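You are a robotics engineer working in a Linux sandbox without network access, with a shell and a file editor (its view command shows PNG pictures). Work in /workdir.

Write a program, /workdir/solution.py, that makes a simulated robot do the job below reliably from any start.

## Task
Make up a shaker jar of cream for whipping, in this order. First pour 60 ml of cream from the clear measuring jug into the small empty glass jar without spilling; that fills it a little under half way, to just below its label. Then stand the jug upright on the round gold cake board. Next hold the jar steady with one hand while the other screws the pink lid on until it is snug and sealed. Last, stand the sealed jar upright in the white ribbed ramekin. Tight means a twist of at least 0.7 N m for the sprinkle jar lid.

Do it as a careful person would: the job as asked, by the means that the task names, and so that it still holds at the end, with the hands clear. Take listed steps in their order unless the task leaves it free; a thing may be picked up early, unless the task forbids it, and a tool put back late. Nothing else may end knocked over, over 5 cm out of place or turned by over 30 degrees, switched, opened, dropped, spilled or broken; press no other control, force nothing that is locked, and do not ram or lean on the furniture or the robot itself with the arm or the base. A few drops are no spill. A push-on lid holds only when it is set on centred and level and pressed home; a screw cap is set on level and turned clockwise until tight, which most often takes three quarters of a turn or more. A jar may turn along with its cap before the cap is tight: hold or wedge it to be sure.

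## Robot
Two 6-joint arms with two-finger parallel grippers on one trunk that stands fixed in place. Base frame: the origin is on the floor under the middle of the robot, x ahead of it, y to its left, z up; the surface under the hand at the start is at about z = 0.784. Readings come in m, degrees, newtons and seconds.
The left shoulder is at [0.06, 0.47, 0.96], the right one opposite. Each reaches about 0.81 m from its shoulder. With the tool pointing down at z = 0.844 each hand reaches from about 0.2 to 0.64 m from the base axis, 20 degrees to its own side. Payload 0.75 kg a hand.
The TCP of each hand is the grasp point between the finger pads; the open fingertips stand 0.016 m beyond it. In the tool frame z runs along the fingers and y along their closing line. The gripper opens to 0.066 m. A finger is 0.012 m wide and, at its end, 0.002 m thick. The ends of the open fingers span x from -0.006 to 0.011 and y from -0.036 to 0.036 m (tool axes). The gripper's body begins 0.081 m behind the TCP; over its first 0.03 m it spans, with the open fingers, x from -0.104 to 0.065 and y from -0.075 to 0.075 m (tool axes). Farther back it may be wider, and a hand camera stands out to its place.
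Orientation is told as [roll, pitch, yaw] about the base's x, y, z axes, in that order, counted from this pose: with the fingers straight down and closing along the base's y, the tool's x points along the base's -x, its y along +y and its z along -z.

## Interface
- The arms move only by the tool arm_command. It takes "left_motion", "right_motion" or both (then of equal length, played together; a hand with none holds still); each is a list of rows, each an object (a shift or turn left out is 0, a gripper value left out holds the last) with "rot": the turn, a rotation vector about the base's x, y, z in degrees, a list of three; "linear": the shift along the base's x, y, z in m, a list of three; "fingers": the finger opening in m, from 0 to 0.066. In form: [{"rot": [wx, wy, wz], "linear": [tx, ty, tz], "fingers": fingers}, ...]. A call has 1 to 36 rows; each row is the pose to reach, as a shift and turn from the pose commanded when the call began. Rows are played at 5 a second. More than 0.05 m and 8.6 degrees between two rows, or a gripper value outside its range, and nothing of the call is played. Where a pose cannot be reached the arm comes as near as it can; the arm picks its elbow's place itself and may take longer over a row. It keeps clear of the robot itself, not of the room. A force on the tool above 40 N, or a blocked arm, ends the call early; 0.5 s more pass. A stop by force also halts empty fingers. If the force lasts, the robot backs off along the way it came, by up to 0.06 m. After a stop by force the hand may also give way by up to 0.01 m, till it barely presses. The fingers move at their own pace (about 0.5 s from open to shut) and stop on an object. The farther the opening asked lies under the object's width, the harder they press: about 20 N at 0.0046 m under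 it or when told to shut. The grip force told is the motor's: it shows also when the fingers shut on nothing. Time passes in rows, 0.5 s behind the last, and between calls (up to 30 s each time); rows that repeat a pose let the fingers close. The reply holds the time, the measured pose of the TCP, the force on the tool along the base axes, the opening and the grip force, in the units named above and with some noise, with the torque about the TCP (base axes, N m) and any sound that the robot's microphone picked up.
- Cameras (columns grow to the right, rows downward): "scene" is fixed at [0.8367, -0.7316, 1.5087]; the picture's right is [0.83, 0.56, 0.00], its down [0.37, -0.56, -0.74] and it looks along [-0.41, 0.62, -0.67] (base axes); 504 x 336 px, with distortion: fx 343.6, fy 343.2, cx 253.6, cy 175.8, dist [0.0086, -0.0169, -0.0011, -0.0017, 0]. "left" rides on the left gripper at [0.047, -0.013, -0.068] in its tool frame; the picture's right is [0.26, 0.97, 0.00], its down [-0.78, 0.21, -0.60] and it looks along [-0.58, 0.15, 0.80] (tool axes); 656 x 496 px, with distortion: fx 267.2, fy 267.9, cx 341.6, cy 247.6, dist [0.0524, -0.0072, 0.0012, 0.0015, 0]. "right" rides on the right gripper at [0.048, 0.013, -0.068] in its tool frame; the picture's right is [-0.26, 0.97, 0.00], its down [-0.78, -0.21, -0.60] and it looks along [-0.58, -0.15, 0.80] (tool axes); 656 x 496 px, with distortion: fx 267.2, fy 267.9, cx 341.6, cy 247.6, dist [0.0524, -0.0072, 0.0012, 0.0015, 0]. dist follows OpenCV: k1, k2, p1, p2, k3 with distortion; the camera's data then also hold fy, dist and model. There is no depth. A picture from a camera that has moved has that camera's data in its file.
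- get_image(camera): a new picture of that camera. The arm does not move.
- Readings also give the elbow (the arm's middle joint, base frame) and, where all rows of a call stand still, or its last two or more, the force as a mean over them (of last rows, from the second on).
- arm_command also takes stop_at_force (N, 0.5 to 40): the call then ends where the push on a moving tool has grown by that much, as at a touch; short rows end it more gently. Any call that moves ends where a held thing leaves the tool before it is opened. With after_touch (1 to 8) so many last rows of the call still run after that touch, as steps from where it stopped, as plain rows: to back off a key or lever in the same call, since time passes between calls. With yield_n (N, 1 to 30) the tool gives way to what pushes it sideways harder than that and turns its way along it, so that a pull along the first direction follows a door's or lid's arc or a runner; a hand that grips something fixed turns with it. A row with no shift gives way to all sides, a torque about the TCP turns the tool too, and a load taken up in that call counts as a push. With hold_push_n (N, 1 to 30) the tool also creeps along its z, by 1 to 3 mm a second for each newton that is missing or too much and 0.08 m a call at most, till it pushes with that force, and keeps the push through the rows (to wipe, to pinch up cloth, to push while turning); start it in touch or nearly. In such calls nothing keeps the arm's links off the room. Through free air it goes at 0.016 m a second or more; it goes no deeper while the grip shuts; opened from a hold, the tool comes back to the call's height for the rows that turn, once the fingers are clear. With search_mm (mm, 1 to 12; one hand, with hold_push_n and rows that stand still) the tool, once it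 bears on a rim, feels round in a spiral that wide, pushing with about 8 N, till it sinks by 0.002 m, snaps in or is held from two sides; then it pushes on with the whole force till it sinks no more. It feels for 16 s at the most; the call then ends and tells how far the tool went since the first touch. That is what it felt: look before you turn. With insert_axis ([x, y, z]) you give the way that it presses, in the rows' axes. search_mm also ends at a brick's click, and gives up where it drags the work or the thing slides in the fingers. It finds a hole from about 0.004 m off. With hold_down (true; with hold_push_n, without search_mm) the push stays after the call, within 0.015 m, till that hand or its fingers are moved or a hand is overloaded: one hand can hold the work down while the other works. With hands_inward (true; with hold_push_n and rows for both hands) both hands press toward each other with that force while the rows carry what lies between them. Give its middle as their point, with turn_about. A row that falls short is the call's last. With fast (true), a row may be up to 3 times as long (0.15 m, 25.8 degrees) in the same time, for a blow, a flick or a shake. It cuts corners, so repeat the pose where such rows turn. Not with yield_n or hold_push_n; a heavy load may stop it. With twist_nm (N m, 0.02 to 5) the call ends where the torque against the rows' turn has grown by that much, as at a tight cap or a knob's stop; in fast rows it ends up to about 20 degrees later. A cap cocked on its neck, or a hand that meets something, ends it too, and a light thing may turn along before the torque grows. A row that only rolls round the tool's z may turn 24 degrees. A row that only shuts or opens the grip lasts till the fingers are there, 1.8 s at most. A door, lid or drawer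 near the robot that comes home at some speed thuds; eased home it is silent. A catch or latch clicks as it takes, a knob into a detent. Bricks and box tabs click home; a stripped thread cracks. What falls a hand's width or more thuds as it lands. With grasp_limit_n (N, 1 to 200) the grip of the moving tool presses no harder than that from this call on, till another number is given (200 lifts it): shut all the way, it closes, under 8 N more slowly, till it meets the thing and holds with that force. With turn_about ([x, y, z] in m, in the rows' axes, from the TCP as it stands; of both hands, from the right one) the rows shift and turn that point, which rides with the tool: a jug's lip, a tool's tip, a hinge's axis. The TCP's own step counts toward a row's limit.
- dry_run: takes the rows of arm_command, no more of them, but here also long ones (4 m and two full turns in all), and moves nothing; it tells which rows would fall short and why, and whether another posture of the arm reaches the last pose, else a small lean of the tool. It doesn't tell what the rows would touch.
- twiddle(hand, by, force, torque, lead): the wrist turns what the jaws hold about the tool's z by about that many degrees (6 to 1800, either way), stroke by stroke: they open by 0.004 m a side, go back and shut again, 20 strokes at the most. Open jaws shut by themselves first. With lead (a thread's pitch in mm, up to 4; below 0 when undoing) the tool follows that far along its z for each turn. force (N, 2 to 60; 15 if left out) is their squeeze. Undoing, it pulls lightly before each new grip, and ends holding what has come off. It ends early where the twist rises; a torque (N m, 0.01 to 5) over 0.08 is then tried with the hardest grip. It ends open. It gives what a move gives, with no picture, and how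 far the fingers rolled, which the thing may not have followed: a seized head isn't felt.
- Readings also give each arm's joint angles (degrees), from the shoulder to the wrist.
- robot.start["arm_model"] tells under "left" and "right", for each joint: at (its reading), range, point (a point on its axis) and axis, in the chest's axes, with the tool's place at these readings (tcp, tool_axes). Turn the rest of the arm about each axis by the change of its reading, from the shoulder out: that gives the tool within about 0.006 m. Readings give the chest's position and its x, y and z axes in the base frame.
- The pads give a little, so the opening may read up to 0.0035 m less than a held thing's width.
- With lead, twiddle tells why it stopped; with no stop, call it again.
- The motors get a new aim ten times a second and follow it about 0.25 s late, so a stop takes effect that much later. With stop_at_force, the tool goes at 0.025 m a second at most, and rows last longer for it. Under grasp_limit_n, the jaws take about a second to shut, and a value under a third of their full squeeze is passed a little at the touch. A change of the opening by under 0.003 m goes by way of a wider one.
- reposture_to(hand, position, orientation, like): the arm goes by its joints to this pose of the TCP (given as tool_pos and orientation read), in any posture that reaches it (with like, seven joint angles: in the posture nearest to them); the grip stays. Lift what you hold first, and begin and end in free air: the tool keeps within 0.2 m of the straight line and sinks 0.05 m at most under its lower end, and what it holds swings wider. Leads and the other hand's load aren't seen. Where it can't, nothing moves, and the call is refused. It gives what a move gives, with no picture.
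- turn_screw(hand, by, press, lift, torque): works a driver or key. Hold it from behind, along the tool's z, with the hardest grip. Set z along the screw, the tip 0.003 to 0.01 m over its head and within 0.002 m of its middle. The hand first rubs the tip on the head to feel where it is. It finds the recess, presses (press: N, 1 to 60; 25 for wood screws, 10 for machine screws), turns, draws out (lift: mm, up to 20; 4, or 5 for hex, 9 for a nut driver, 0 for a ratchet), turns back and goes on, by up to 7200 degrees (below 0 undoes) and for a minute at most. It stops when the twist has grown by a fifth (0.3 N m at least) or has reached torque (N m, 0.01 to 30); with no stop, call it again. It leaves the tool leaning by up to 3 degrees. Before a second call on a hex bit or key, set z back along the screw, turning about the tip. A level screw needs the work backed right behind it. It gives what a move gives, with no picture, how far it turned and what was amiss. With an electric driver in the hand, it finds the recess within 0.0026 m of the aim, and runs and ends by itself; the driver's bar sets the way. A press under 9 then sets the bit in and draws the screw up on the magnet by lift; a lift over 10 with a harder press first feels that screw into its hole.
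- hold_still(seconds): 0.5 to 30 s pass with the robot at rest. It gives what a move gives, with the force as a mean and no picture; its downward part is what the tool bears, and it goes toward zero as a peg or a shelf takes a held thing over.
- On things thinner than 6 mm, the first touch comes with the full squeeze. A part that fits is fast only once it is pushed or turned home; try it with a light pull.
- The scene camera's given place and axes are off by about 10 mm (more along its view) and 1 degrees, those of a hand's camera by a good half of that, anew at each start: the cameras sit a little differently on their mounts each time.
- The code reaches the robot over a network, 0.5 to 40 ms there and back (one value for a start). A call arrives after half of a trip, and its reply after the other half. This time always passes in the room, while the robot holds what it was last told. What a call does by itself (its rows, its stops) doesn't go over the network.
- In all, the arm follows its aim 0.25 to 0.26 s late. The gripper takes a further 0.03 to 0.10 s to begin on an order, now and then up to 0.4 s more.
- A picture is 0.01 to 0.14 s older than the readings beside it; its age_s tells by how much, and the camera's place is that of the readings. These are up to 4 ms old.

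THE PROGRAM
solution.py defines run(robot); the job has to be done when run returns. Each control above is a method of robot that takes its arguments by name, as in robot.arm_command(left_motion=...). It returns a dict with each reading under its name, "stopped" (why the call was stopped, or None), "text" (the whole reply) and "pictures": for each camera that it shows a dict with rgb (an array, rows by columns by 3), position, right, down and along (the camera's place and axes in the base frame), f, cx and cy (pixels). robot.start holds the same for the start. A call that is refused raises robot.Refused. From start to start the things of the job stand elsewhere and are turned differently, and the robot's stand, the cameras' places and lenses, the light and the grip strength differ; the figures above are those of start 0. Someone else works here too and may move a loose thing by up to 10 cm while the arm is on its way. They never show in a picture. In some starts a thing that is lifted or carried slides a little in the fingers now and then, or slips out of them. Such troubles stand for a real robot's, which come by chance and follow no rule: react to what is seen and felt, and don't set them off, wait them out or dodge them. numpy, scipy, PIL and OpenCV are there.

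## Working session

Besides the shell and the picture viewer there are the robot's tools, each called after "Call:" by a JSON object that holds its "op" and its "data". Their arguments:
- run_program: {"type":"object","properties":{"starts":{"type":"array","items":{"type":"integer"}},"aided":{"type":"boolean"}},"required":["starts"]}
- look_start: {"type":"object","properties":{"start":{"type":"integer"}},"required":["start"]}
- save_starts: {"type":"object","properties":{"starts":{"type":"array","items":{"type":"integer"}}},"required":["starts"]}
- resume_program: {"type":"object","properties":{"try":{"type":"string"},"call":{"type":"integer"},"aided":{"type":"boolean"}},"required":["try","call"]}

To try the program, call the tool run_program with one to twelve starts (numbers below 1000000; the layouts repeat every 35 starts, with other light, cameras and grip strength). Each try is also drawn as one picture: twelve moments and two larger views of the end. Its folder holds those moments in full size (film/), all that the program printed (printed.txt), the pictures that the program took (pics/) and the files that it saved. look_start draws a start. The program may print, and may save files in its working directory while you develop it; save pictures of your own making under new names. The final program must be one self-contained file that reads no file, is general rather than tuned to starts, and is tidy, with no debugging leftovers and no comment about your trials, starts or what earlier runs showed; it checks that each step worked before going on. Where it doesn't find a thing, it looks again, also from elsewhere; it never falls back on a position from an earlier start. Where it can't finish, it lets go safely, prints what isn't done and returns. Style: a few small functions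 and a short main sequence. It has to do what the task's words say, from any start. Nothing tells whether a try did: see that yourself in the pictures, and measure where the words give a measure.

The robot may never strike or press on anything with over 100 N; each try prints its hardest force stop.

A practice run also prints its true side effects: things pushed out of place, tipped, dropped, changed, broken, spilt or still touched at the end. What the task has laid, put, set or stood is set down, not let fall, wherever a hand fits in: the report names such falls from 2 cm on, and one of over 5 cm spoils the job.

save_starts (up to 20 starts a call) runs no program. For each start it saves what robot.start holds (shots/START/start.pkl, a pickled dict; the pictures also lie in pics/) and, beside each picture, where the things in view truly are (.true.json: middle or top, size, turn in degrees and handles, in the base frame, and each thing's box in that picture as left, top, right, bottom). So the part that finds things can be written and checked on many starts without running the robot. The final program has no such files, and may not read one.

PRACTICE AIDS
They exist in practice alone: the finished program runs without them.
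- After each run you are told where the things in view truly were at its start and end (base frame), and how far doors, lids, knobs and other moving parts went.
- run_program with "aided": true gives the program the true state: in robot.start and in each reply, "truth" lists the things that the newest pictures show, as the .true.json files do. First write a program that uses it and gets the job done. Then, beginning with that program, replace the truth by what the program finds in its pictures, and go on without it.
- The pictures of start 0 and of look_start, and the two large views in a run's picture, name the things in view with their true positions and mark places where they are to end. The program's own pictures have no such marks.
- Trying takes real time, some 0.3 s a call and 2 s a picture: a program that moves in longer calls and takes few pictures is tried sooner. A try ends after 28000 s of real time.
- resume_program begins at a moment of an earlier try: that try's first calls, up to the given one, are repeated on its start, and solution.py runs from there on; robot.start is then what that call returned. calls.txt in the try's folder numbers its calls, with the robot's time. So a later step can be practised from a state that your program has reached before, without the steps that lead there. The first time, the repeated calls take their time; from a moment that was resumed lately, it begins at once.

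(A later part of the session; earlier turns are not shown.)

View /workdir/tmp/m0.png

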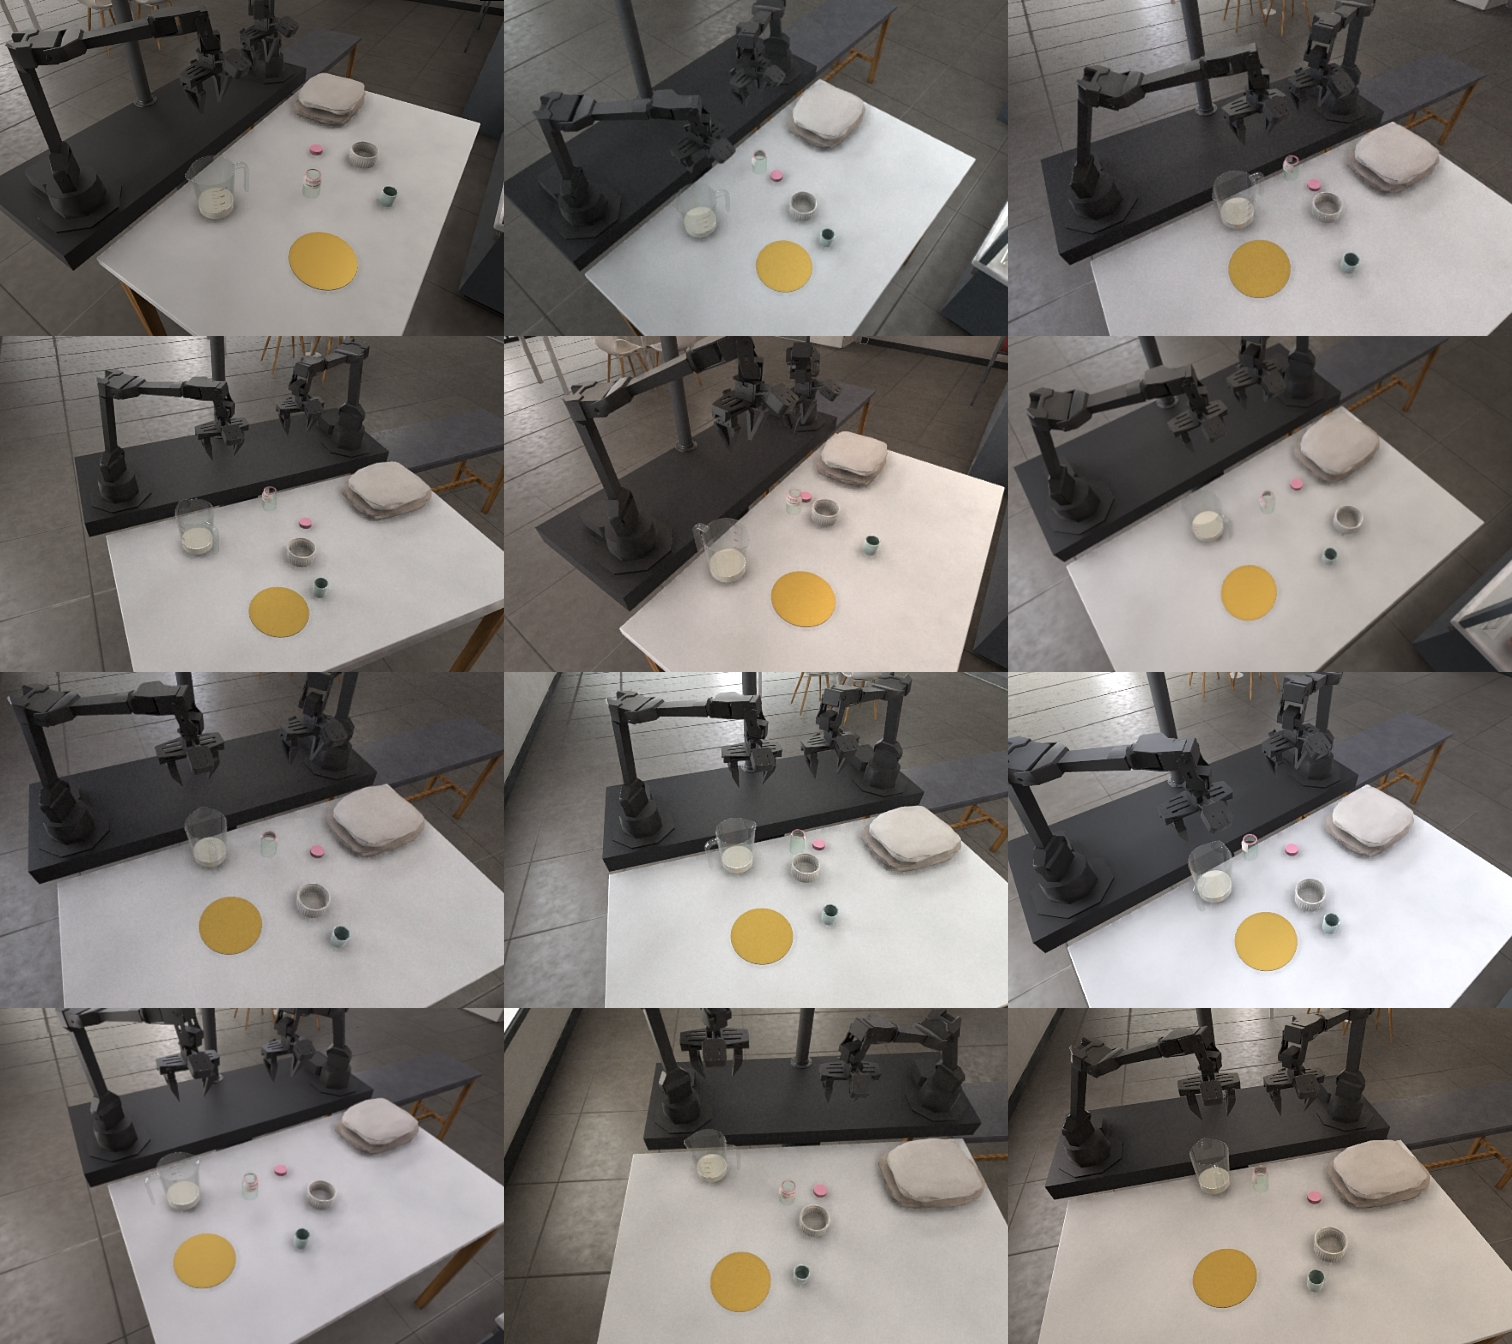

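View /workdir/tmp/m1.png

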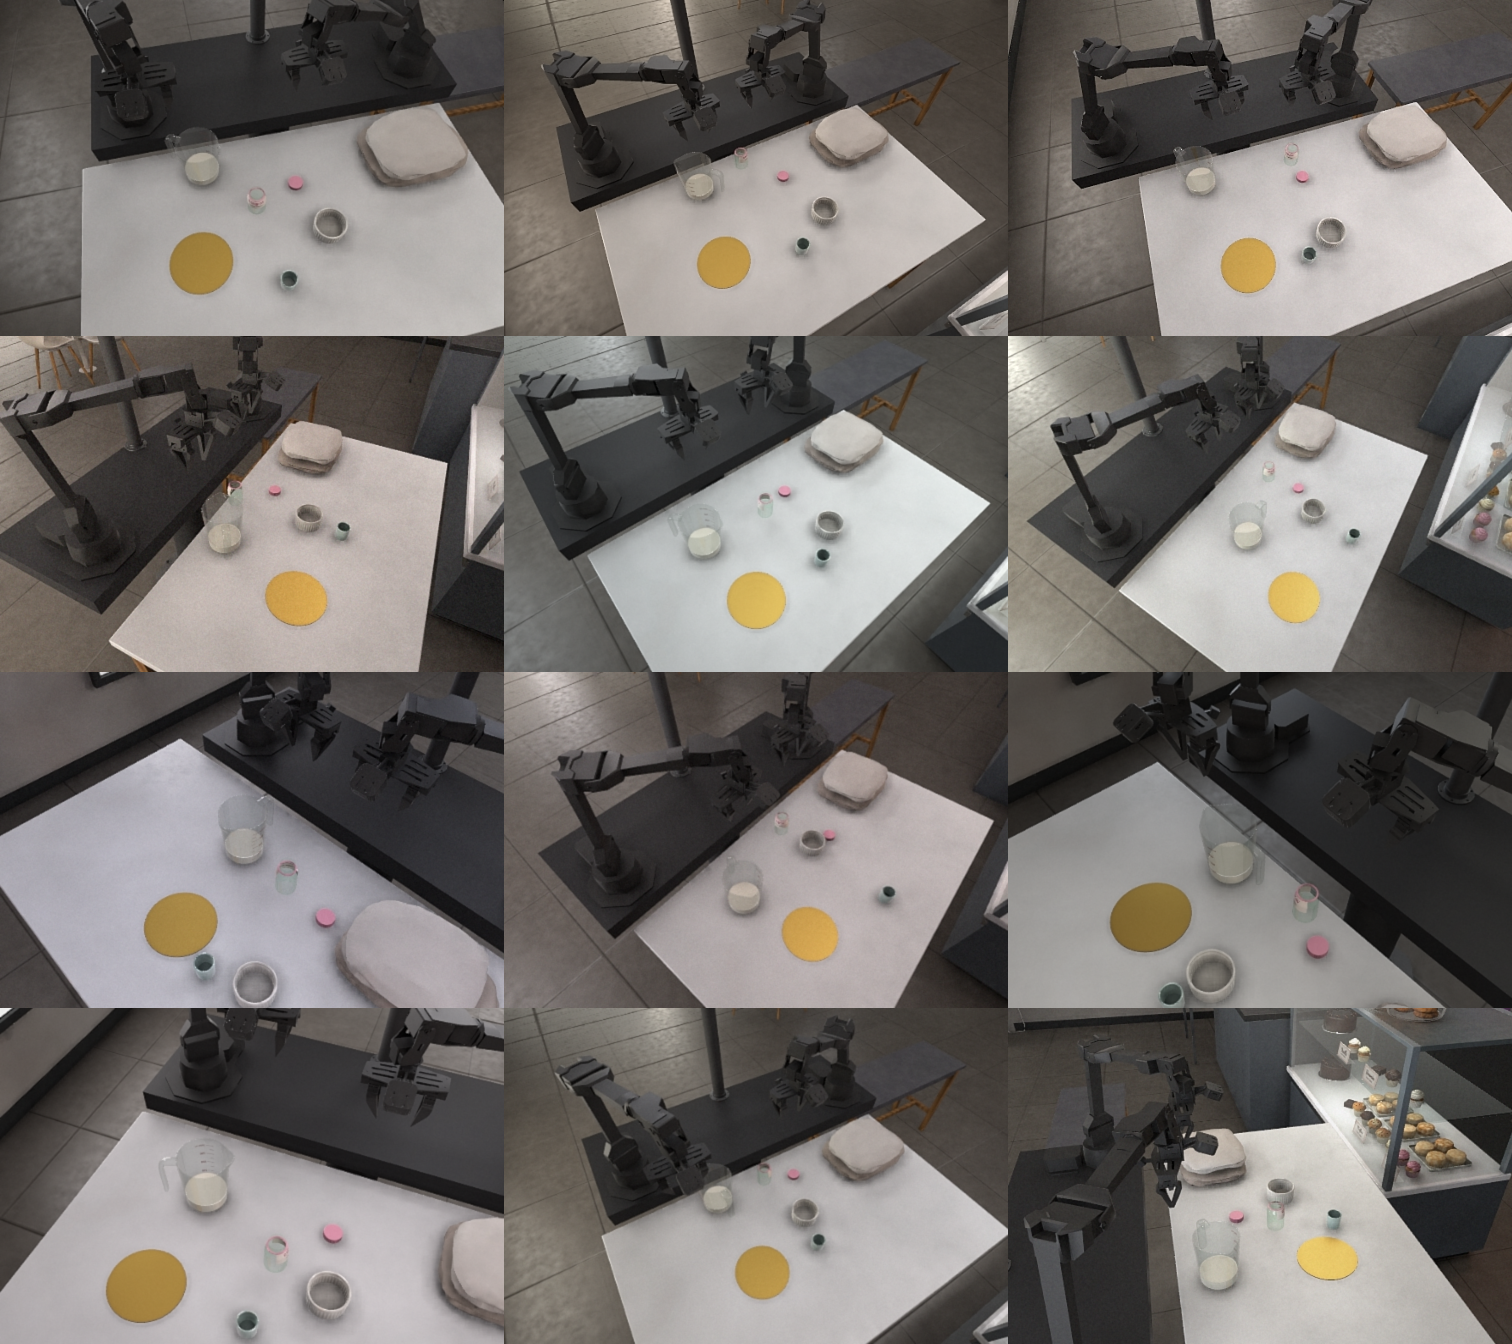

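View /workdir/tmp/m2.png

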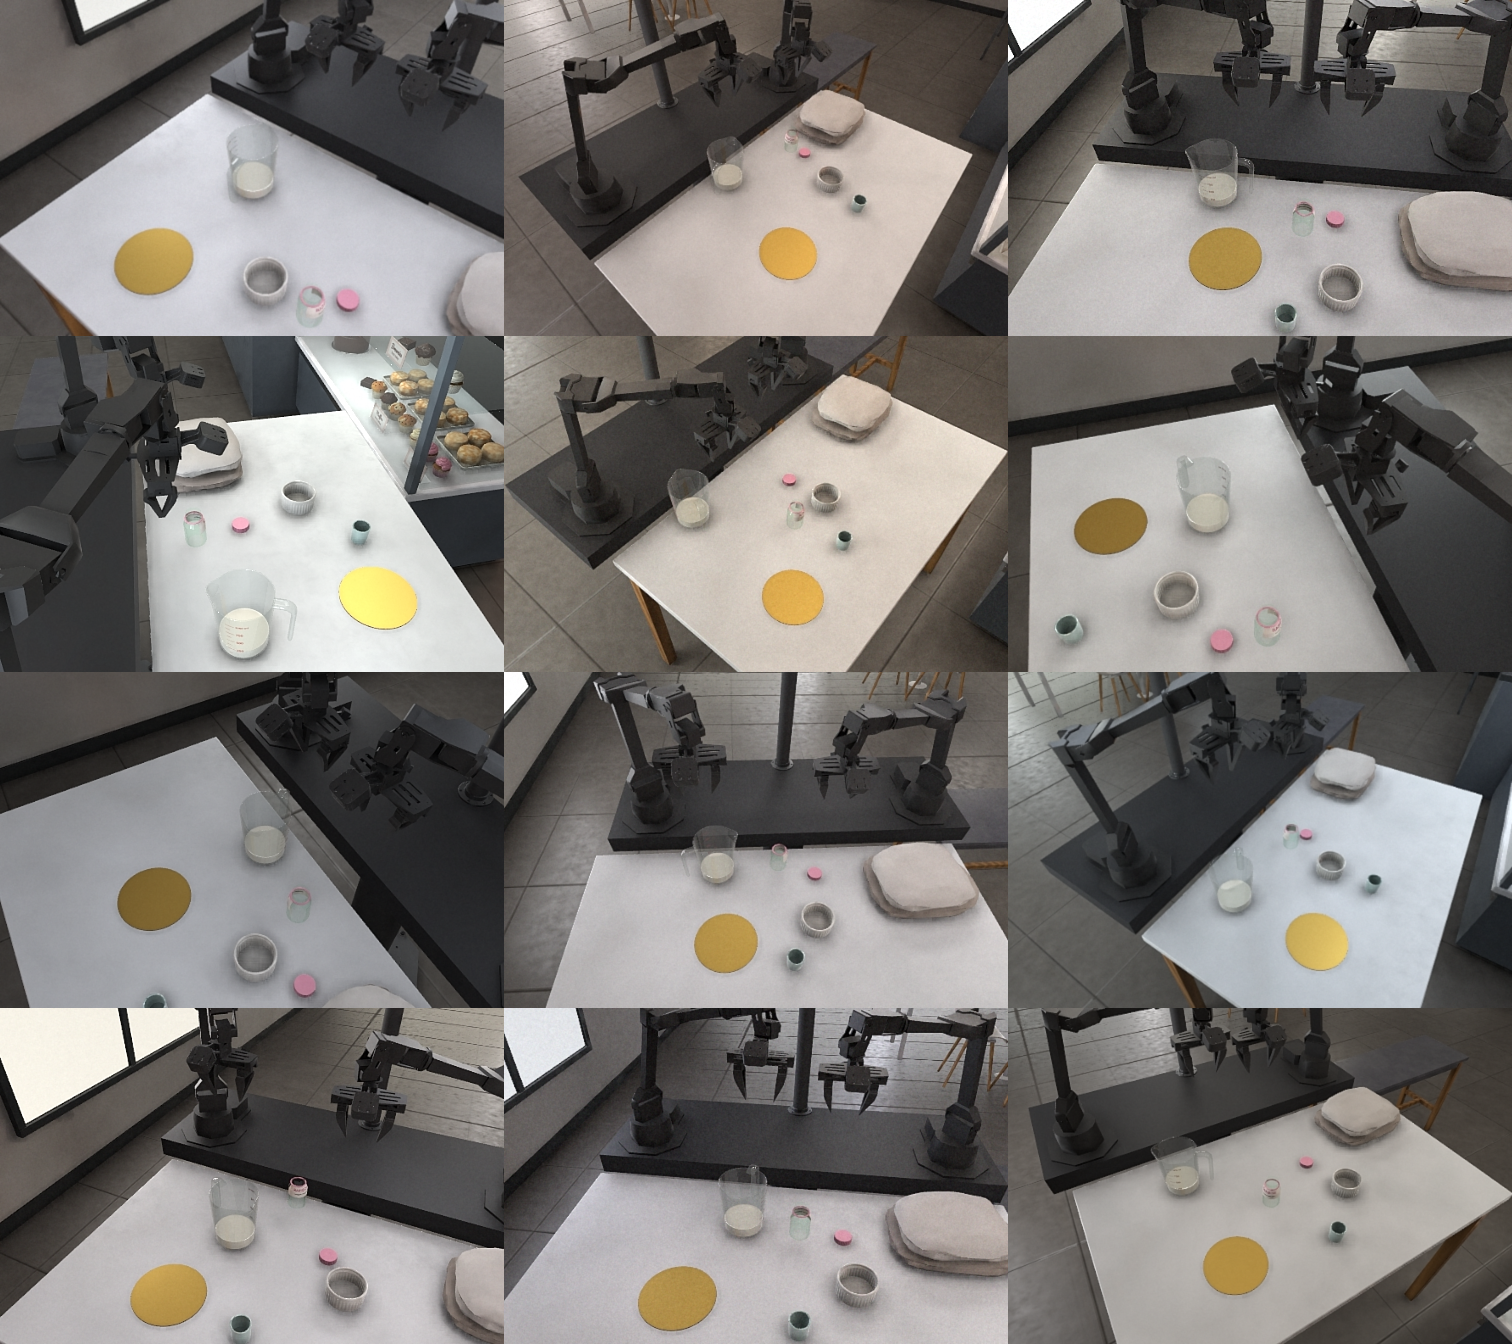

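```bash
cd /workdir; cat > mont.py <<'E'
import sys,cv2,numpy as np
# usage: mont.py out cols scale files...
out,cols,sc=sys.argv[1],int(sys.argv[2]),float(sys.argv[3])
ims=[cv2.imread(f) for f in sys.argv[4:]]
ims=[cv2.resize(i,None,fx=sc,fy=sc,interpolation=cv2.INTER_AREA if sc<1 else cv2.INTER_CUBIC) for i in ims]
H=max(i.shape[0] for i in ims);W=max(i.shape[1] for i in ims)
rows=(len(ims)+cols-1)//cols
M=np.zeros((rows*H,cols*W,3),np.uint8)
for k,i in enumerate(ims):
    r,c=divmod(k,cols); M[r*H:r*H+i.shape[0],c*W:c*W+i.shape[1]]=i
    cv2.putText(M,sys.argv[4+k].split('/')[-1][:-4],(c*W+3,r*H+12),0,0.4,(0,255,255),1)
cv2.imwrite(out,M)
E
python3 mont.py tmp/a.png 2 1 shots/{2,7,17,23}/pics/000_right.png; python3 -c "
import pickle
for s in range(0,40,3):
    d=pickle.load(open(f'shots/{s}/start.pkl','rb'))
    import numpy as np
    from scipy.spatial.transform import Rotation as Ro
    o=[]
    for h in ('left','right'):
        p=d['pictures'][h]
        R=Ro.from_euler('xyz',d[h+'_orientation'],degrees=True).as_matrix()@np.diag([-1,1,-1])
        o+=[(R.T@(p['position']-d[h+'_tool_pos'])).round(3),(R.T@p['along']).round(2)]
    print(s,*o,p['f'],p['cx'],p['cy'],p['rgb'].shape[:2],p['dist'][:2],d['pictures']['scene']['f'],d['left_tool_pos'],d['right_tool_pos'],d['chest position'])
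"
```

```text
0 [ 0.048 -0.013 -0.068] [-0.58  0.15  0.8 ] [ 0.048  0.012 -0.068] [-0.58 -0.15  0.8 ] 267.2 341.6 247.6 (496, 656) [ 0.0524 -0.0072] 343.6 [0.2744, 0.0958, 1.0818] [0.3056, -0.1795, 1.0835] [-0.0, -0.0, 0.9601]
3 [ 0.048 -0.013 -0.068] [-0.58  0.15  0.8 ] [ 0.048  0.012 -0.068] [-0.58 -0.15  0.8 ] 267.2 341.6 247.6 (496, 656) [ 0.0524 -0.0072] 413.7 [0.2669, 0.1142, 1.0822] [0.3149, -0.1634, 1.0837] [0.0002, 0.0001, 0.96]
6 [ 0.047 -0.014 -0.068] [-0.58  0.15  0.8 ] [ 0.047  0.012 -0.069] [-0.58 -0.15  0.8 ] 267.2 341.6 247.6 (496, 656) [ 0.0524 -0.0072] 324.4 [0.3034, 0.1839, 1.0836] [0.2702, -0.1074, 1.0825] [-0.0001, -0.0001, 0.9599]
9 [ 0.047 -0.012 -0.068] [-0.58  0.15  0.8 ] [ 0.048  0.013 -0.068] [-0.58 -0.15  0.8 ] 267.2 341.6 247.6 (496, 656) [ 0.0524 -0.0072] 329.5 [0.287, 0.0434, 1.0818] [0.324, -0.2652, 1.1178] [0.0, -0.0002, 0.9598]
12 [ 0.048 -0.014 -0.068] [-0.58  0.15  0.8 ] [ 0.048  0.012 -0.068] [-0.58 -0.15  0.8 ] 267.2 341.6 247.6 (496, 656) [ 0.0524 -0.0072] 365.8 [0.2896, 0.0189, 1.0813] [0.3413, -0.3658, 1.1466] [0.0001, -0.0, 0.9601]
15 [ 0.048 -0.013 -0.068] [-0.58  0.15  0.8 ] [ 0.048  0.012 -0.069] [-0.58 -0.15  0.8 ] 267.2 341.6 247.6 (496, 656) [ 0.0524 -0.0072] 331.5 [0.2872, 0.0435, 1.0815] [0.3062, -0.2851, 1.1142] [0.0, 0.0, 0.96]
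18 [ 0.047 -0.012 -0.068] [-0.58  0.15  0.8 ] [ 0.047  0.013 -0.068] [-0.58 -0.15  0.8 ] 267.2 341.6 247.6 (496, 656) [ 0.0524 -0.0072] 420.6 [0.2768, 0.0856, 1.0814] [0.2613, -0.127, 1.0833] [0.0001, 0.0, 0.96]
21 [ 0.047 -0.013 -0.068] [-0.58  0.15  0.8 ] [ 0.047  0.013 -0.068] [-0.58 -0.15  0.8 ] 267.2 341.6 247.6 (496, 656) [ 0.0524 -0.0072] 465.9 [0.284, 0.061, 1.0819] [0.279, -0.2191, 1.1538] [0.0001, -0.0001, 0.9599]
24 [ 0.048 -0.013 -0.068] [-0.58  0.15  0.8 ] [ 0.047  0.012 -0.068] [-0.58 -0.15  0.8 ] 267.2 341.6 247.6 (496, 656) [ 0.0524 -0.0072] 465.9 [0.2808, 0.0733, 1.0822] [0.2598, -0.1285, 1.0835] [-0.0, -0.0, 0.9601]
27 [ 0.048 -0.013 -0.068] [-0.58  0.15  0.8 ] [ 0.047  0.012 -0.069] [-0.58 -0.15  0.8 ] 267.2 341.6 247.6 (496, 656) [ 0.0524 -0.0072] 465.9 [0.2673, 0.1135, 1.0829] [0.2708, -0.1028, 1.0824] [-0.0, 0.0001, 0.96]
30 [ 0.047 -0.012 -0.068] [-0.58  0.15  0.8 ] [ 0.047  0.013 -0.068] [-0.58 -0.15  0.8 ] 267.2 341.6 247.6 (496, 656) [ 0.0524 -0.0072] 465.9 [0.2712, 0.1045, 1.1056] [0.2787, -0.0818, 1.1119] [0.0, -0.0, 0.96]
33 [ 0.047 -0.012 -0.068] [-0.58  0.15  0.8 ] [ 0.048  0.013 -0.068] [-0.58 -0.15  0.8 ] 267.2 341.6 247.6 (496, 656) [ 0.0524 -0.0072] 417.2 [0.2871, 0.0437, 1.0813] [0.3176, -0.2726, 1.1244] [0.0001, 0.0001, 0.9601]
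36 [ 0.048 -0.012 -0.068] [-0.58  0.15  0.8 ] [ 0.048  0.013 -0.069] [-0.58 -0.15  0.8 ] 267.2 341.6 247.6 (496, 656) [ 0.0524 -0.0072] 465.9 [0.2819, 0.0692, 1.0826] [0.302, -0.1851, 1.0832] [-0.0001, -0.0001, 0.9599]
39 [ 0.047 -0.013 -0.068] [-0.58  0.15  0.8 ] [ 0.047  0.013 -0.069] [-0.58 -0.15  0.8 ] 267.2 341.6 247.6 (496, 656) [ 0.0524 -0.0072] 300.1 [0.289, 0.029, 1.0815] [0.3377, -0.2469, 1.0828] [-0.0001, -0.0001, 0.9599]
```

View /workdir/tmp/a.png

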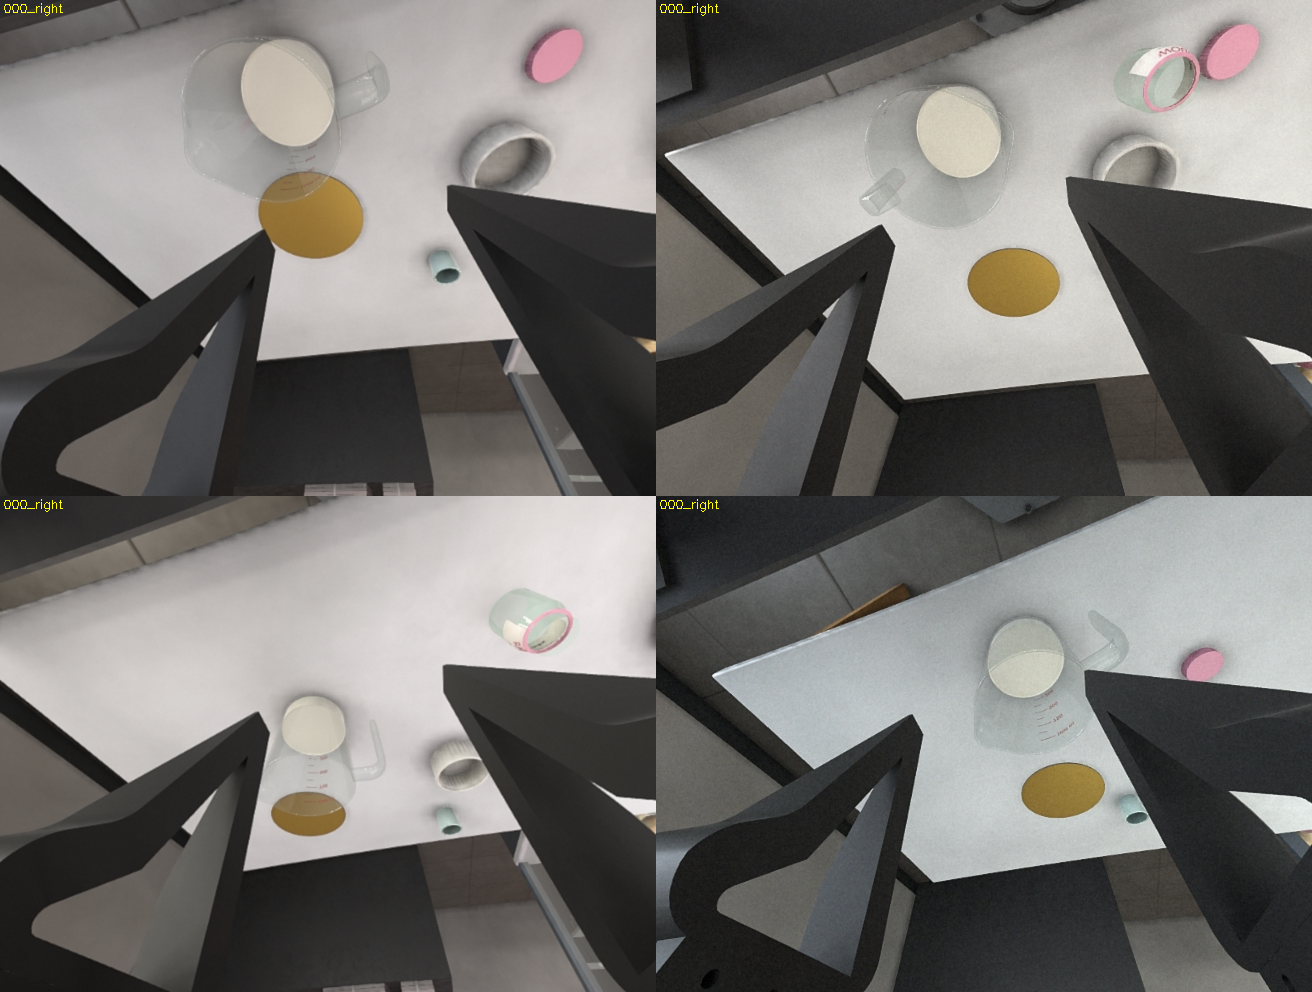

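```bash
cd /workdir; cat > solution.py <<'E'
import numpy as np, pickle, os, time
from scipy.spatial.transform import Rotation as Ro
R0=np.diag([-1.,1,-1])
def rpy(r,p,y): return Ro.from_euler('xyz',[r,p,y],degrees=True).as_matrix()@R0
def run(robot):
    print(os.getcwd(), os.listdir('.'), os.path.exists('/workdir/mont.py'))
    print([a for a in dir(robot) if not a.startswith('_')])
    s=robot.start
    print(s.get('truth'))
    cmd={h:[np.array(s[h+'_tool_pos']),rpy(*s[h+'_orientation'])] for h in('left','right')}
    log=[]
    def move(h,p,R,f=None):
        p0,Rc=cmd[h]; d=np.array(p)-p0; w=Ro.from_matrix(R@Rc.T).as_rotvec(degrees=True)
        n=int(max(np.linalg.norm(d)/0.03,np.linalg.norm(w)/7))+1
        rows=[{'linear':list(d*k/n),'rot':list(w*k/n)} for k in range(1,n+1)]
        if f is not None:
            for r in rows: r['fingers']=f
        t=time.time()
        r=robot.arm_command(**{h+'_motion':rows})
        cmd[h]=[np.array(p),R]
        print('CMD',h,p,Ro.from_matrix(R@R0).as_euler('xyz',degrees=True).round(1),n,time.time()-t)
        print(r['text']); print(list(r.get('pictures',{}).keys()))
        return r
    def pic(c):
        t=time.time()
        r=robot.get_image(camera=c); log.append(r); print('PIC',c,time.time()-t,list(r.keys())); print(r['text'])
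    move('right',[0.37,-0.20,1.0],rpy(0,0,57)); pic('right')
    move('right',[0.39,-0.17,0.97],rpy(0,0,57)); pic('right'); pic('scene')
    move('left',[0.50,0.0,0.95],rpy(0,0,-45)); pic('left')
    move('left',[0.53,-0.03,0.92],rpy(0,0,-45)); pic('left')
    move('left',[0.47,0.03,0.88],rpy(0,-45,-45)); pic('left'); pic('scene')
    move('right',[0.37,-0.42,1.05],rpy(0,0,57)); pic('right')
    move('left',[0.32,-0.05,0.92],rpy(0,-35,-70)); pic('left')
    move('left',[0.28,-0.10,0.94],rpy(0,-35,-45)); pic('left'); pic('scene')
    move('left',[0.28,0.10,1.05],rpy(0,0,-45),0.0); pic('left')
    move('right',[0.47,-0.28,0.95],rpy(0,-10,147)); pic('right'); pic('scene')
    move('right',[0.47,-0.28,1.05],rpy(0,0,90),0.0); pic('right')
    print(robot.dry_run(right_motion=[{'linear':[0.5,0,0]}]))
    print(robot.hold_still(seconds=1)['text'])
    pickle.dump(log,open('log.pkl','wb'))
E
```

```text
(no output)
```

Call:
{"op": "run_program", "data": {"starts": [0], "aided": true}}

```text
start 0: the program ran to its end; ended at 23 s after 28 calls; force stops 0; side effects: none; picture: runs/003_start0/film.png
truly, at the start (base frame, m): measuring jug middle [0.352, -0.231, 0.856], turned 57.0 degrees; sprinkle jar middle [0.542, -0.04, 0.83], turned 31.0 degrees; cake board middle [0.677, -0.231, 0.785], turned -110.0 degrees; ramekin middle [0.612, 0.192, 0.807], turned 134.0 degrees; sprinkle jar lid middle [0.462, 0.15, 0.791], turned -90.0 degrees; bundled apron middle [0.368, 0.452, 0.844], turned -82.0 degrees
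truly, at the end (base frame, m): measuring jug middle [0.352, -0.231, 0.856], turned 57.0 degrees; sprinkle jar middle [0.542, -0.04, 0.83], turned 31.0 degrees; cake board middle [0.677, -0.231, 0.785], turned -110.0 degrees; ramekin middle [0.612, 0.192, 0.807], turned 134.0 degrees
[0.5, 0.8, -27.2]
left_force: [0.3, -4.1, -2.5]
left_wrist_torque: [-0.26, -0.18, 0.0]
left_finger_gap: 0.0
left_grip_force: 15.9
left_joint angles: [71.5, -5.3, 0.0, 82.1, 0.2, 104.3, 44.3]
left_elbow: [0.07, 0.44, 1.264]
right_tool_pos: [0.4718, -0.2839, 1.032]
right_orientation: [3.5, 0.2, 90.2]
right_force: [1.9, -0.9, -7.2]
right_wrist_torque: [0.19, -0.24, -0.01]
right_finger_gap: 0.0
right_grip_force: 15.2
right_joint angles: [23.8, 21.1, 0.0, 66.4, 1.2, 95.8, -66.4]
right_elbow: [0.2099, -0.4041, 1.2181]
right joints allow a turn about the tool's z of: [240.0, -110.0]
chest position: [-0.0, -0.0, 0.9601]
chest axes: [[1.0, 0.0, 0.0], [0.0, 1.0, 0.0], [0.0, 0.0, 1.0]]
[]
PIC right 1.3498902320861816 ['stopped', 'text', 'taken', 'truth', 'pictures']
taken
{'stopped': None, 'text': 'right hand would fall short: row 1 (row 1: the arm is stretched; short by 0.417 m and 0.0 degrees; no clear posture reaches the last pose from here)', 'right hand would fall short': 'row 1 (row 1: the arm is stretched; short by 0.417 m and 0.0 degrees; no clear posture reaches the last pose from here)', 'truth': [{'name': 'measuring jug', 'centre': [0.352, -0.231, 0.856], 'size': [0.173, 0.12, 0.145], 'yaw': 57.0, 'tilt': 0, 'foot_top_z': [0.784, 0.929], 'handles': [[0.395, -0.163, 0.863]]}, {'name': 'sprinkle jar', 'centre': [0.542, -0.04, 0.83], 'size': [0.052, 0.052, 0.093], 'yaw': 31.0, 'tilt': 0, 'foot_top_z': [0.784, 0.877]}, {'name': 'cake board', 'centre': [0.677, -0.231, 0.785], 'size': [0.17, 0.17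, 0.003], 'yaw': -110.0, 'tilt': 0, 'foot_top_z': [0.784, 0.786]}, {'name': 'ramekin', 'centre': [0.612, 0.192, 0.807], 'size': [0.09, 0.088, 0.046], 'yaw': 134.0, 'tilt': 0, 'foot_top_z': [0.784, 0.83]}], 'pictures': {}}
clock: 23.5
left_tool_pos: [0.161, 0.1665, 1.1337]
left_orientation: [0.5, 0.8, -27.2]
left_force: [0.8, -4.0, -2.4]
left_mean force: [0.65, -4.22, -2.9]
left_wrist_torque: [-0.25, -0.12, 0.04]
left_finger_gap: 0.0
left_grip_force: 15.3
left_joint angles: [71.5, -5.4, 0.0, 82.1, 0.2, 104.3, 44.3]
left_elbow: [0.07, 0.44, 1.264]
right_tool_pos: [0.4717, -0.2837, 1.033]
right_orientation: [3.4, 0.2, 90.2]
right_force: [1.9, 0.1, -7.1]
right_mean force: [1.47, -0.32, -7.54]
right_wrist_torque: [0.22, -0.25, 0.04]
right_finger_gap: 0.0
right_grip_force: 15.0
right_joint angles: [23.8, 21.1, 0.0, 66.3, 1.2, 95.8, -66.3]
right_elbow: [0.2089, -0.4041, 1.2191]
chest position: [-0.0, -0.0, 0.9601]
chest axes: [[1.0, 0.0, 0.0], [0.0, 1.0, 0.0], [0.0, 0.0, 1.0]]
```

```bash
cd /workdir; ls -R runs/003_start0 | head -70; cat runs/003_start0/calls.txt | cut -c1-200; grep -v -E "chest|elbow" runs/003_start0/printed.txt | cut -c1-260 | awk '/^CMD/{h=$2} !(/^left/ && h=="right") && !(/^right/ && h=="left")' | head -150
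```

```text
runs/003_start0:
calls.txt
film
film.png
log.pkl
pics
printed.txt
solution.py

runs/003_start0/film:
00_0s.png
01_4s.png
02_4s.png
03_9s.png
04_9s.png
05_14s.png
06_14s.png
07_14s.png
08_19s.png
09_20s.png
10_20s.png
11_23s.png

runs/003_start0/pics:
000_left.json
000_left.png
000_right.json
000_right.png
000_scene.json
000_scene.png
002_right.json
002_right.png
004_right.json
004_right.png
005_scene.json
005_scene.png
007_left.json
007_left.png
009_left.json
009_left.png
012_left.json
012_left.png
013_scene.json
013_scene.png
015_right.json
015_right.png
017_left.json
017_left.png
020_left.json
020_left.png
021_scene.json
021_scene.png
023_left.json
023_left.png
026_right.json
026_right.png
027_scene.json
027_scene.png
029_right.json
029_right.png
1 2.5 s arm_command
2 2.5 s get_image
3 3.5 s arm_command
4 3.5 s get_image
5 3.5 s get_image
6 5.5 s arm_command
7 5.5 s get_image
8 6.3 s arm_command
9 6.3 s get_image
10 8.5 s arm_command
11 8.6 s get_image
12 8.6 s get_image
13 10.9 s arm_command
14 11.0 s get_image
15 12.7 s arm_command
16 12.7 s get_image
17 14.1 s arm_command
18 14.1 s get_image
19 14.2 s get_image
20 16.3 s arm_command
21 16.3 s get_image
22 19.5 s arm_command
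23 19.5 s get_image
24 19.6 s get_image
25 21.9 s arm_command
26 21.9 s get_image
27 21.9 s dry_run
28 23.5 s hold_still
/workdir/runs/003_start0 ['.link', 'solution.py', 'printed.txt', 'pics'] True
['Refused', 'start']
[{'name': 'measuring jug', 'centre': [0.352, -0.231, 0.856], 'size': [0.173, 0.12, 0.145], 'yaw': 57.0, 'tilt': 0, 'foot_top_z': [0.784, 0.929], 'handles': [[0.395, -0.163, 0.863]]}, {'name': 'sprinkle jar', 'centre': [0.542, -0.04, 0.83], 'size': [0.052, 0.05
CMD right [0.37, -0.2, 1.0] [ 0.  0. 57.] 9 2.8535311222076416
clock: 2.5
right_tool_pos: [0.3664, -0.2017, 1.007]
right_orientation: [0.9, -0.4, 56.8]
right_force: [1.5, 1.8, 6.7]
right_wrist_torque: [-0.15, 0.29, -0.01]
right_finger_gap: 0.0659
right_grip_force: 0.1
right_joint angles: [40.7, 9.8, 0.0, 87.7, 1.0, 82.5, -16.2]
right joints allow a turn about the tool's z of: [190.0, -150.0]
[]
PIC right 1.5997638702392578 ['stopped', 'text', 'taken', 'truth', 'pictures']
taken
CMD right [0.39, -0.17, 0.97] [ 0.  0. 57.] 2 1.232621669769287
clock: 3.5
right_tool_pos: [0.3844, -0.1758, 0.9701]
right_orientation: [1.0, 0.3, 57.1]
right_force: [-10.4, -11.2, -2.5]
right_wrist_torque: [-0.13, 0.36, 0.01]
right_finger_gap: 0.0659
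right_grip_force: 0.1
right_joint angles: [41.8, 17.3, 0.0, 84.1, 0.9, 79.2, -15.4]
right joints allow a turn about the tool's z of: [190.0, -160.0]
[]
PIC right 1.214698076248169 ['stopped', 'text', 'taken', 'truth', 'pictures']
taken
PIC scene 0.6705312728881836 ['stopped', 'text', 'taken', 'truth', 'pictures']
taken
CMD left [0.5, 0.0, 0.95] [  0.   0. -45.] 10 2.521543025970459
clock: 5.5
left_tool_pos: [0.4067, 0.0384, 1.0034]
left_orientation: [-0.3, 0.2, -26.7]
left_force: [-12.1, 13.7, -4.1]
left_wrist_torque: [-0.31, -0.35, 0.08]
left_finger_gap: 0.0659
left_grip_force: 0.1
left_joint angles: [51.1, 52.1, 0.0, 17.3, 0.4, 110.8, 24.5]
left hand out of reach, approached as far as the arm can: row 7 (row 7: the arm is stretched; short by 0.03 m and 5.0 degrees)
left joints allow a turn about the tool's z of: [200.0, -150.0]
[]
PIC left 1.2976911067962646 ['stopped', 'text', 'taken', 'truth', 'pictures']
taken
CMD left [0.53, -0.03, 0.92] [  0.   0. -45.] 2 1.0725176334381104
clock: 6.3
left_tool_pos: [0.4076, 0.0384, 0.9994]
left_orientation: [-0.1, 0.5, -26.7]
left_force: [3.5, -4.7, 3.7]
left_wrist_torque: [0.35, 0.18, 0.07]
left_finger_gap: 0.0659
left_grip_force: 0.1
left_joint angles: [51.0, 52.7, 0.0, 16.9, 0.4, 110.9, 24.4]
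left hand out of reach, approached as far as the arm can: row 1 (row 1: the arm is stretched; short by 0.024 m and 0.0 degrees)
left joints allow a turn about the tool's z of: [200.0, -150.0]
[]
PIC left 1.169523000717163 ['stopped', 'text', 'taken', 'truth', 'pictures']
taken
CMD left [0.47, 0.03, 0.88] [  0. -45. -45.] 7 3.2064218521118164
clock: 8.5
left_tool_pos: [0.3504, 0.1019, 0.9565]
left_orientation: [-16.8, -40.8, -20.8]
left_force: [10.2, -12.0, -0.8]
left_wrist_torque: [0.3, 0.2, 0.17]
left_finger_gap: 0.0659
left_grip_force: 0.0
left_joint angles: [54.3, 3.1, 0.0, 118.1, -21.2, 16.7, 45.1]
left joints allow a turn about the tool's z of: [220.0, -130.0]
[]
PIC left 2.0646612644195557 ['stopped', 'text', 'taken', 'truth', 'pictures']
taken
PIC scene 0.65920090675354 ['stopped', 'text', 'taken', 'truth', 'pictures']
taken
CMD right [0.37, -0.42, 1.05] [ 0.  0. 57.] 9 2.6313374042510986
clock: 10.9
right_tool_pos: [0.3719, -0.4187, 1.0455]
right_orientation: [2.0, 0.6, 57.0]
right_force: [11.7, 2.5, -0.2]
right_wrist_torque: [-0.04, -0.33, -0.03]
right_finger_gap: 0.0659
right_grip_force: 0.1
right_joint angles: [8.8, -6.9, 0.0, 100.6, 0.9, 88.1, -48.3]
right joints allow a turn about the tool's z of: [220.0, -120.0]
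[]
PIC right 1.3682363033294678 ['stopped', 'text', 'taken', 'truth', 'pictures']
taken
CMD left [0.32, -0.05, 0.92] [ -0. -35. -70.] 6 2.2159225940704346
clock: 12.7
left_tool_pos: [0.1991, 0.0237, 1.0056]
left_orientation: [-12.6, -32.6, -48.3]
left_force: [-4.4, 12.3, -5.1]
left_wrist_torque: [-0.31, -0.15, 0.03]
left_finger_gap: 0.0659
left_grip_force: 0.1
left_joint angles: [73.3, 1.5, 0.0, 105.7, -2.2, 38.2, 22.6]
left joints allow a turn about the tool's z of: [190.0, -150.0]
[]
PIC left 1.5348970890045166 ['stopped', 'text', 'taken', 'truth', 'pictures']
taken
CMD left [0.28, -0.1, 0.94] [  0. -35. -45.] 4 1.5041139125823975
clock: 14.1
left_tool_pos: [0.158, -0.0277, 1.0241]
left_orientation: [-12.1, -32.9, -23.9]
left_force: [0.2, 15.9, -5.0]
left_wrist_torque: [-0.28, 0.12, -0.14]
left_finger_gap: 0.0659
left_grip_force: 0.0
left_joint angles: [87.5, 12.2, 0.0, 87.9, -27.4, 55.9, 70.7]
left joints allow a turn about the tool's z of: [240.0, -100.0]
[]
PIC left 1.5005664825439453 ['stopped', 'text', 'taken', 'truth', 'pictures']
taken
PIC scene 0.5783600807189941 ['stopped', 'text', 'taken', 'truth', 'pictures']
taken
CMD left [0.28, 0.1, 1.05] [  0.   0. -45.] 8 3.0668227672576904
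clock: 16.3
left_tool_pos: [0.1611, 0.1654, 1.1312]
left_orientation: [0.7, 0.9, -27.2]
left_force: [-1.5, -1.1, -9.3]
left_wrist_torque: [-0.33, -0.22, 0.09]
left_finger_gap: 0.0
left_grip_force: 14.9
left_joint angles: [71.6, -5.1, 0.0, 82.3, 0.1, 104.0, 44.4]
left joints allow a turn about the tool's z of: [220.0, -130.0]
[]
PIC left 1.2460339069366455 ['stopped', 'text', 'taken', 'truth', 'pictures']
taken
CMD right [0.47, -0.28, 0.95] [  0. -10. 147.] 13 3.5600028038024902
clock: 19.5
right_tool_pos: [0.4669, -0.2841, 0.952]
right_orientation: [1.7, -10.9, 146.2]
right_force: [-16.3, -6.4, -4.5]
right_wrist_torque: [0.04, -0.32, -0.07]
right_finger_gap: 0.0659
right_grip_force: 0.0
right_joint angles: [21.0, 24.7, 0.0, 76.8, 7.9, 86.3, -126.4]
right joints allow a turn about the tool's z of: [300.0, -40.0]
[]
PIC right 1.7456555366516113 ['stopped', 'text', 'taken', 'truth', 'pictures']
taken
PIC scene 0.6619443893432617 ['stopped', 'text', 'taken', 'truth', 'pictures']
taken
CMD right [0.47, -0.28, 1.05] [ 0.  0. 90.] 9 3.051953077316284
clock: 21.9
right_tool_pos: [0.4718, -0.2839, 1.032]
right_orientation: [3.5, 0.2, 90.2]
right_force: [1.9, -0.9, -7.2]
right_wrist_torque: [0.19, -0.24, -0.01]
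right_finger_gap: 0.0
```

View /workdir/runs/003_start0/film.png

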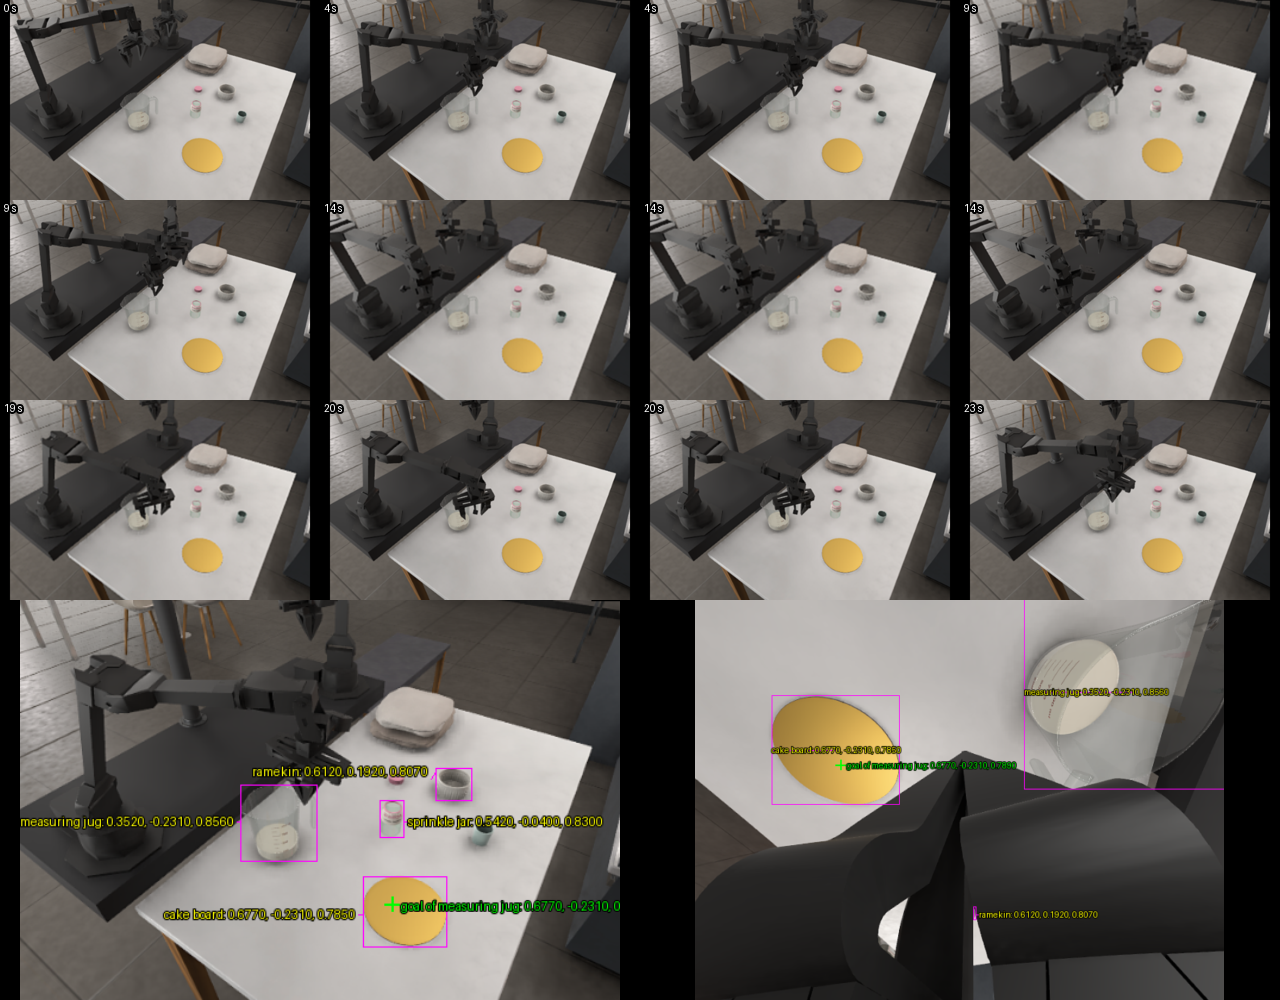

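```bash
cd /workdir; python3 mont.py tmp/a.png 2 1 runs/003_start0/pics/{002_right,004_right,009_left,012_left,015_right,020_left}.png
```

```text
(no output)
```

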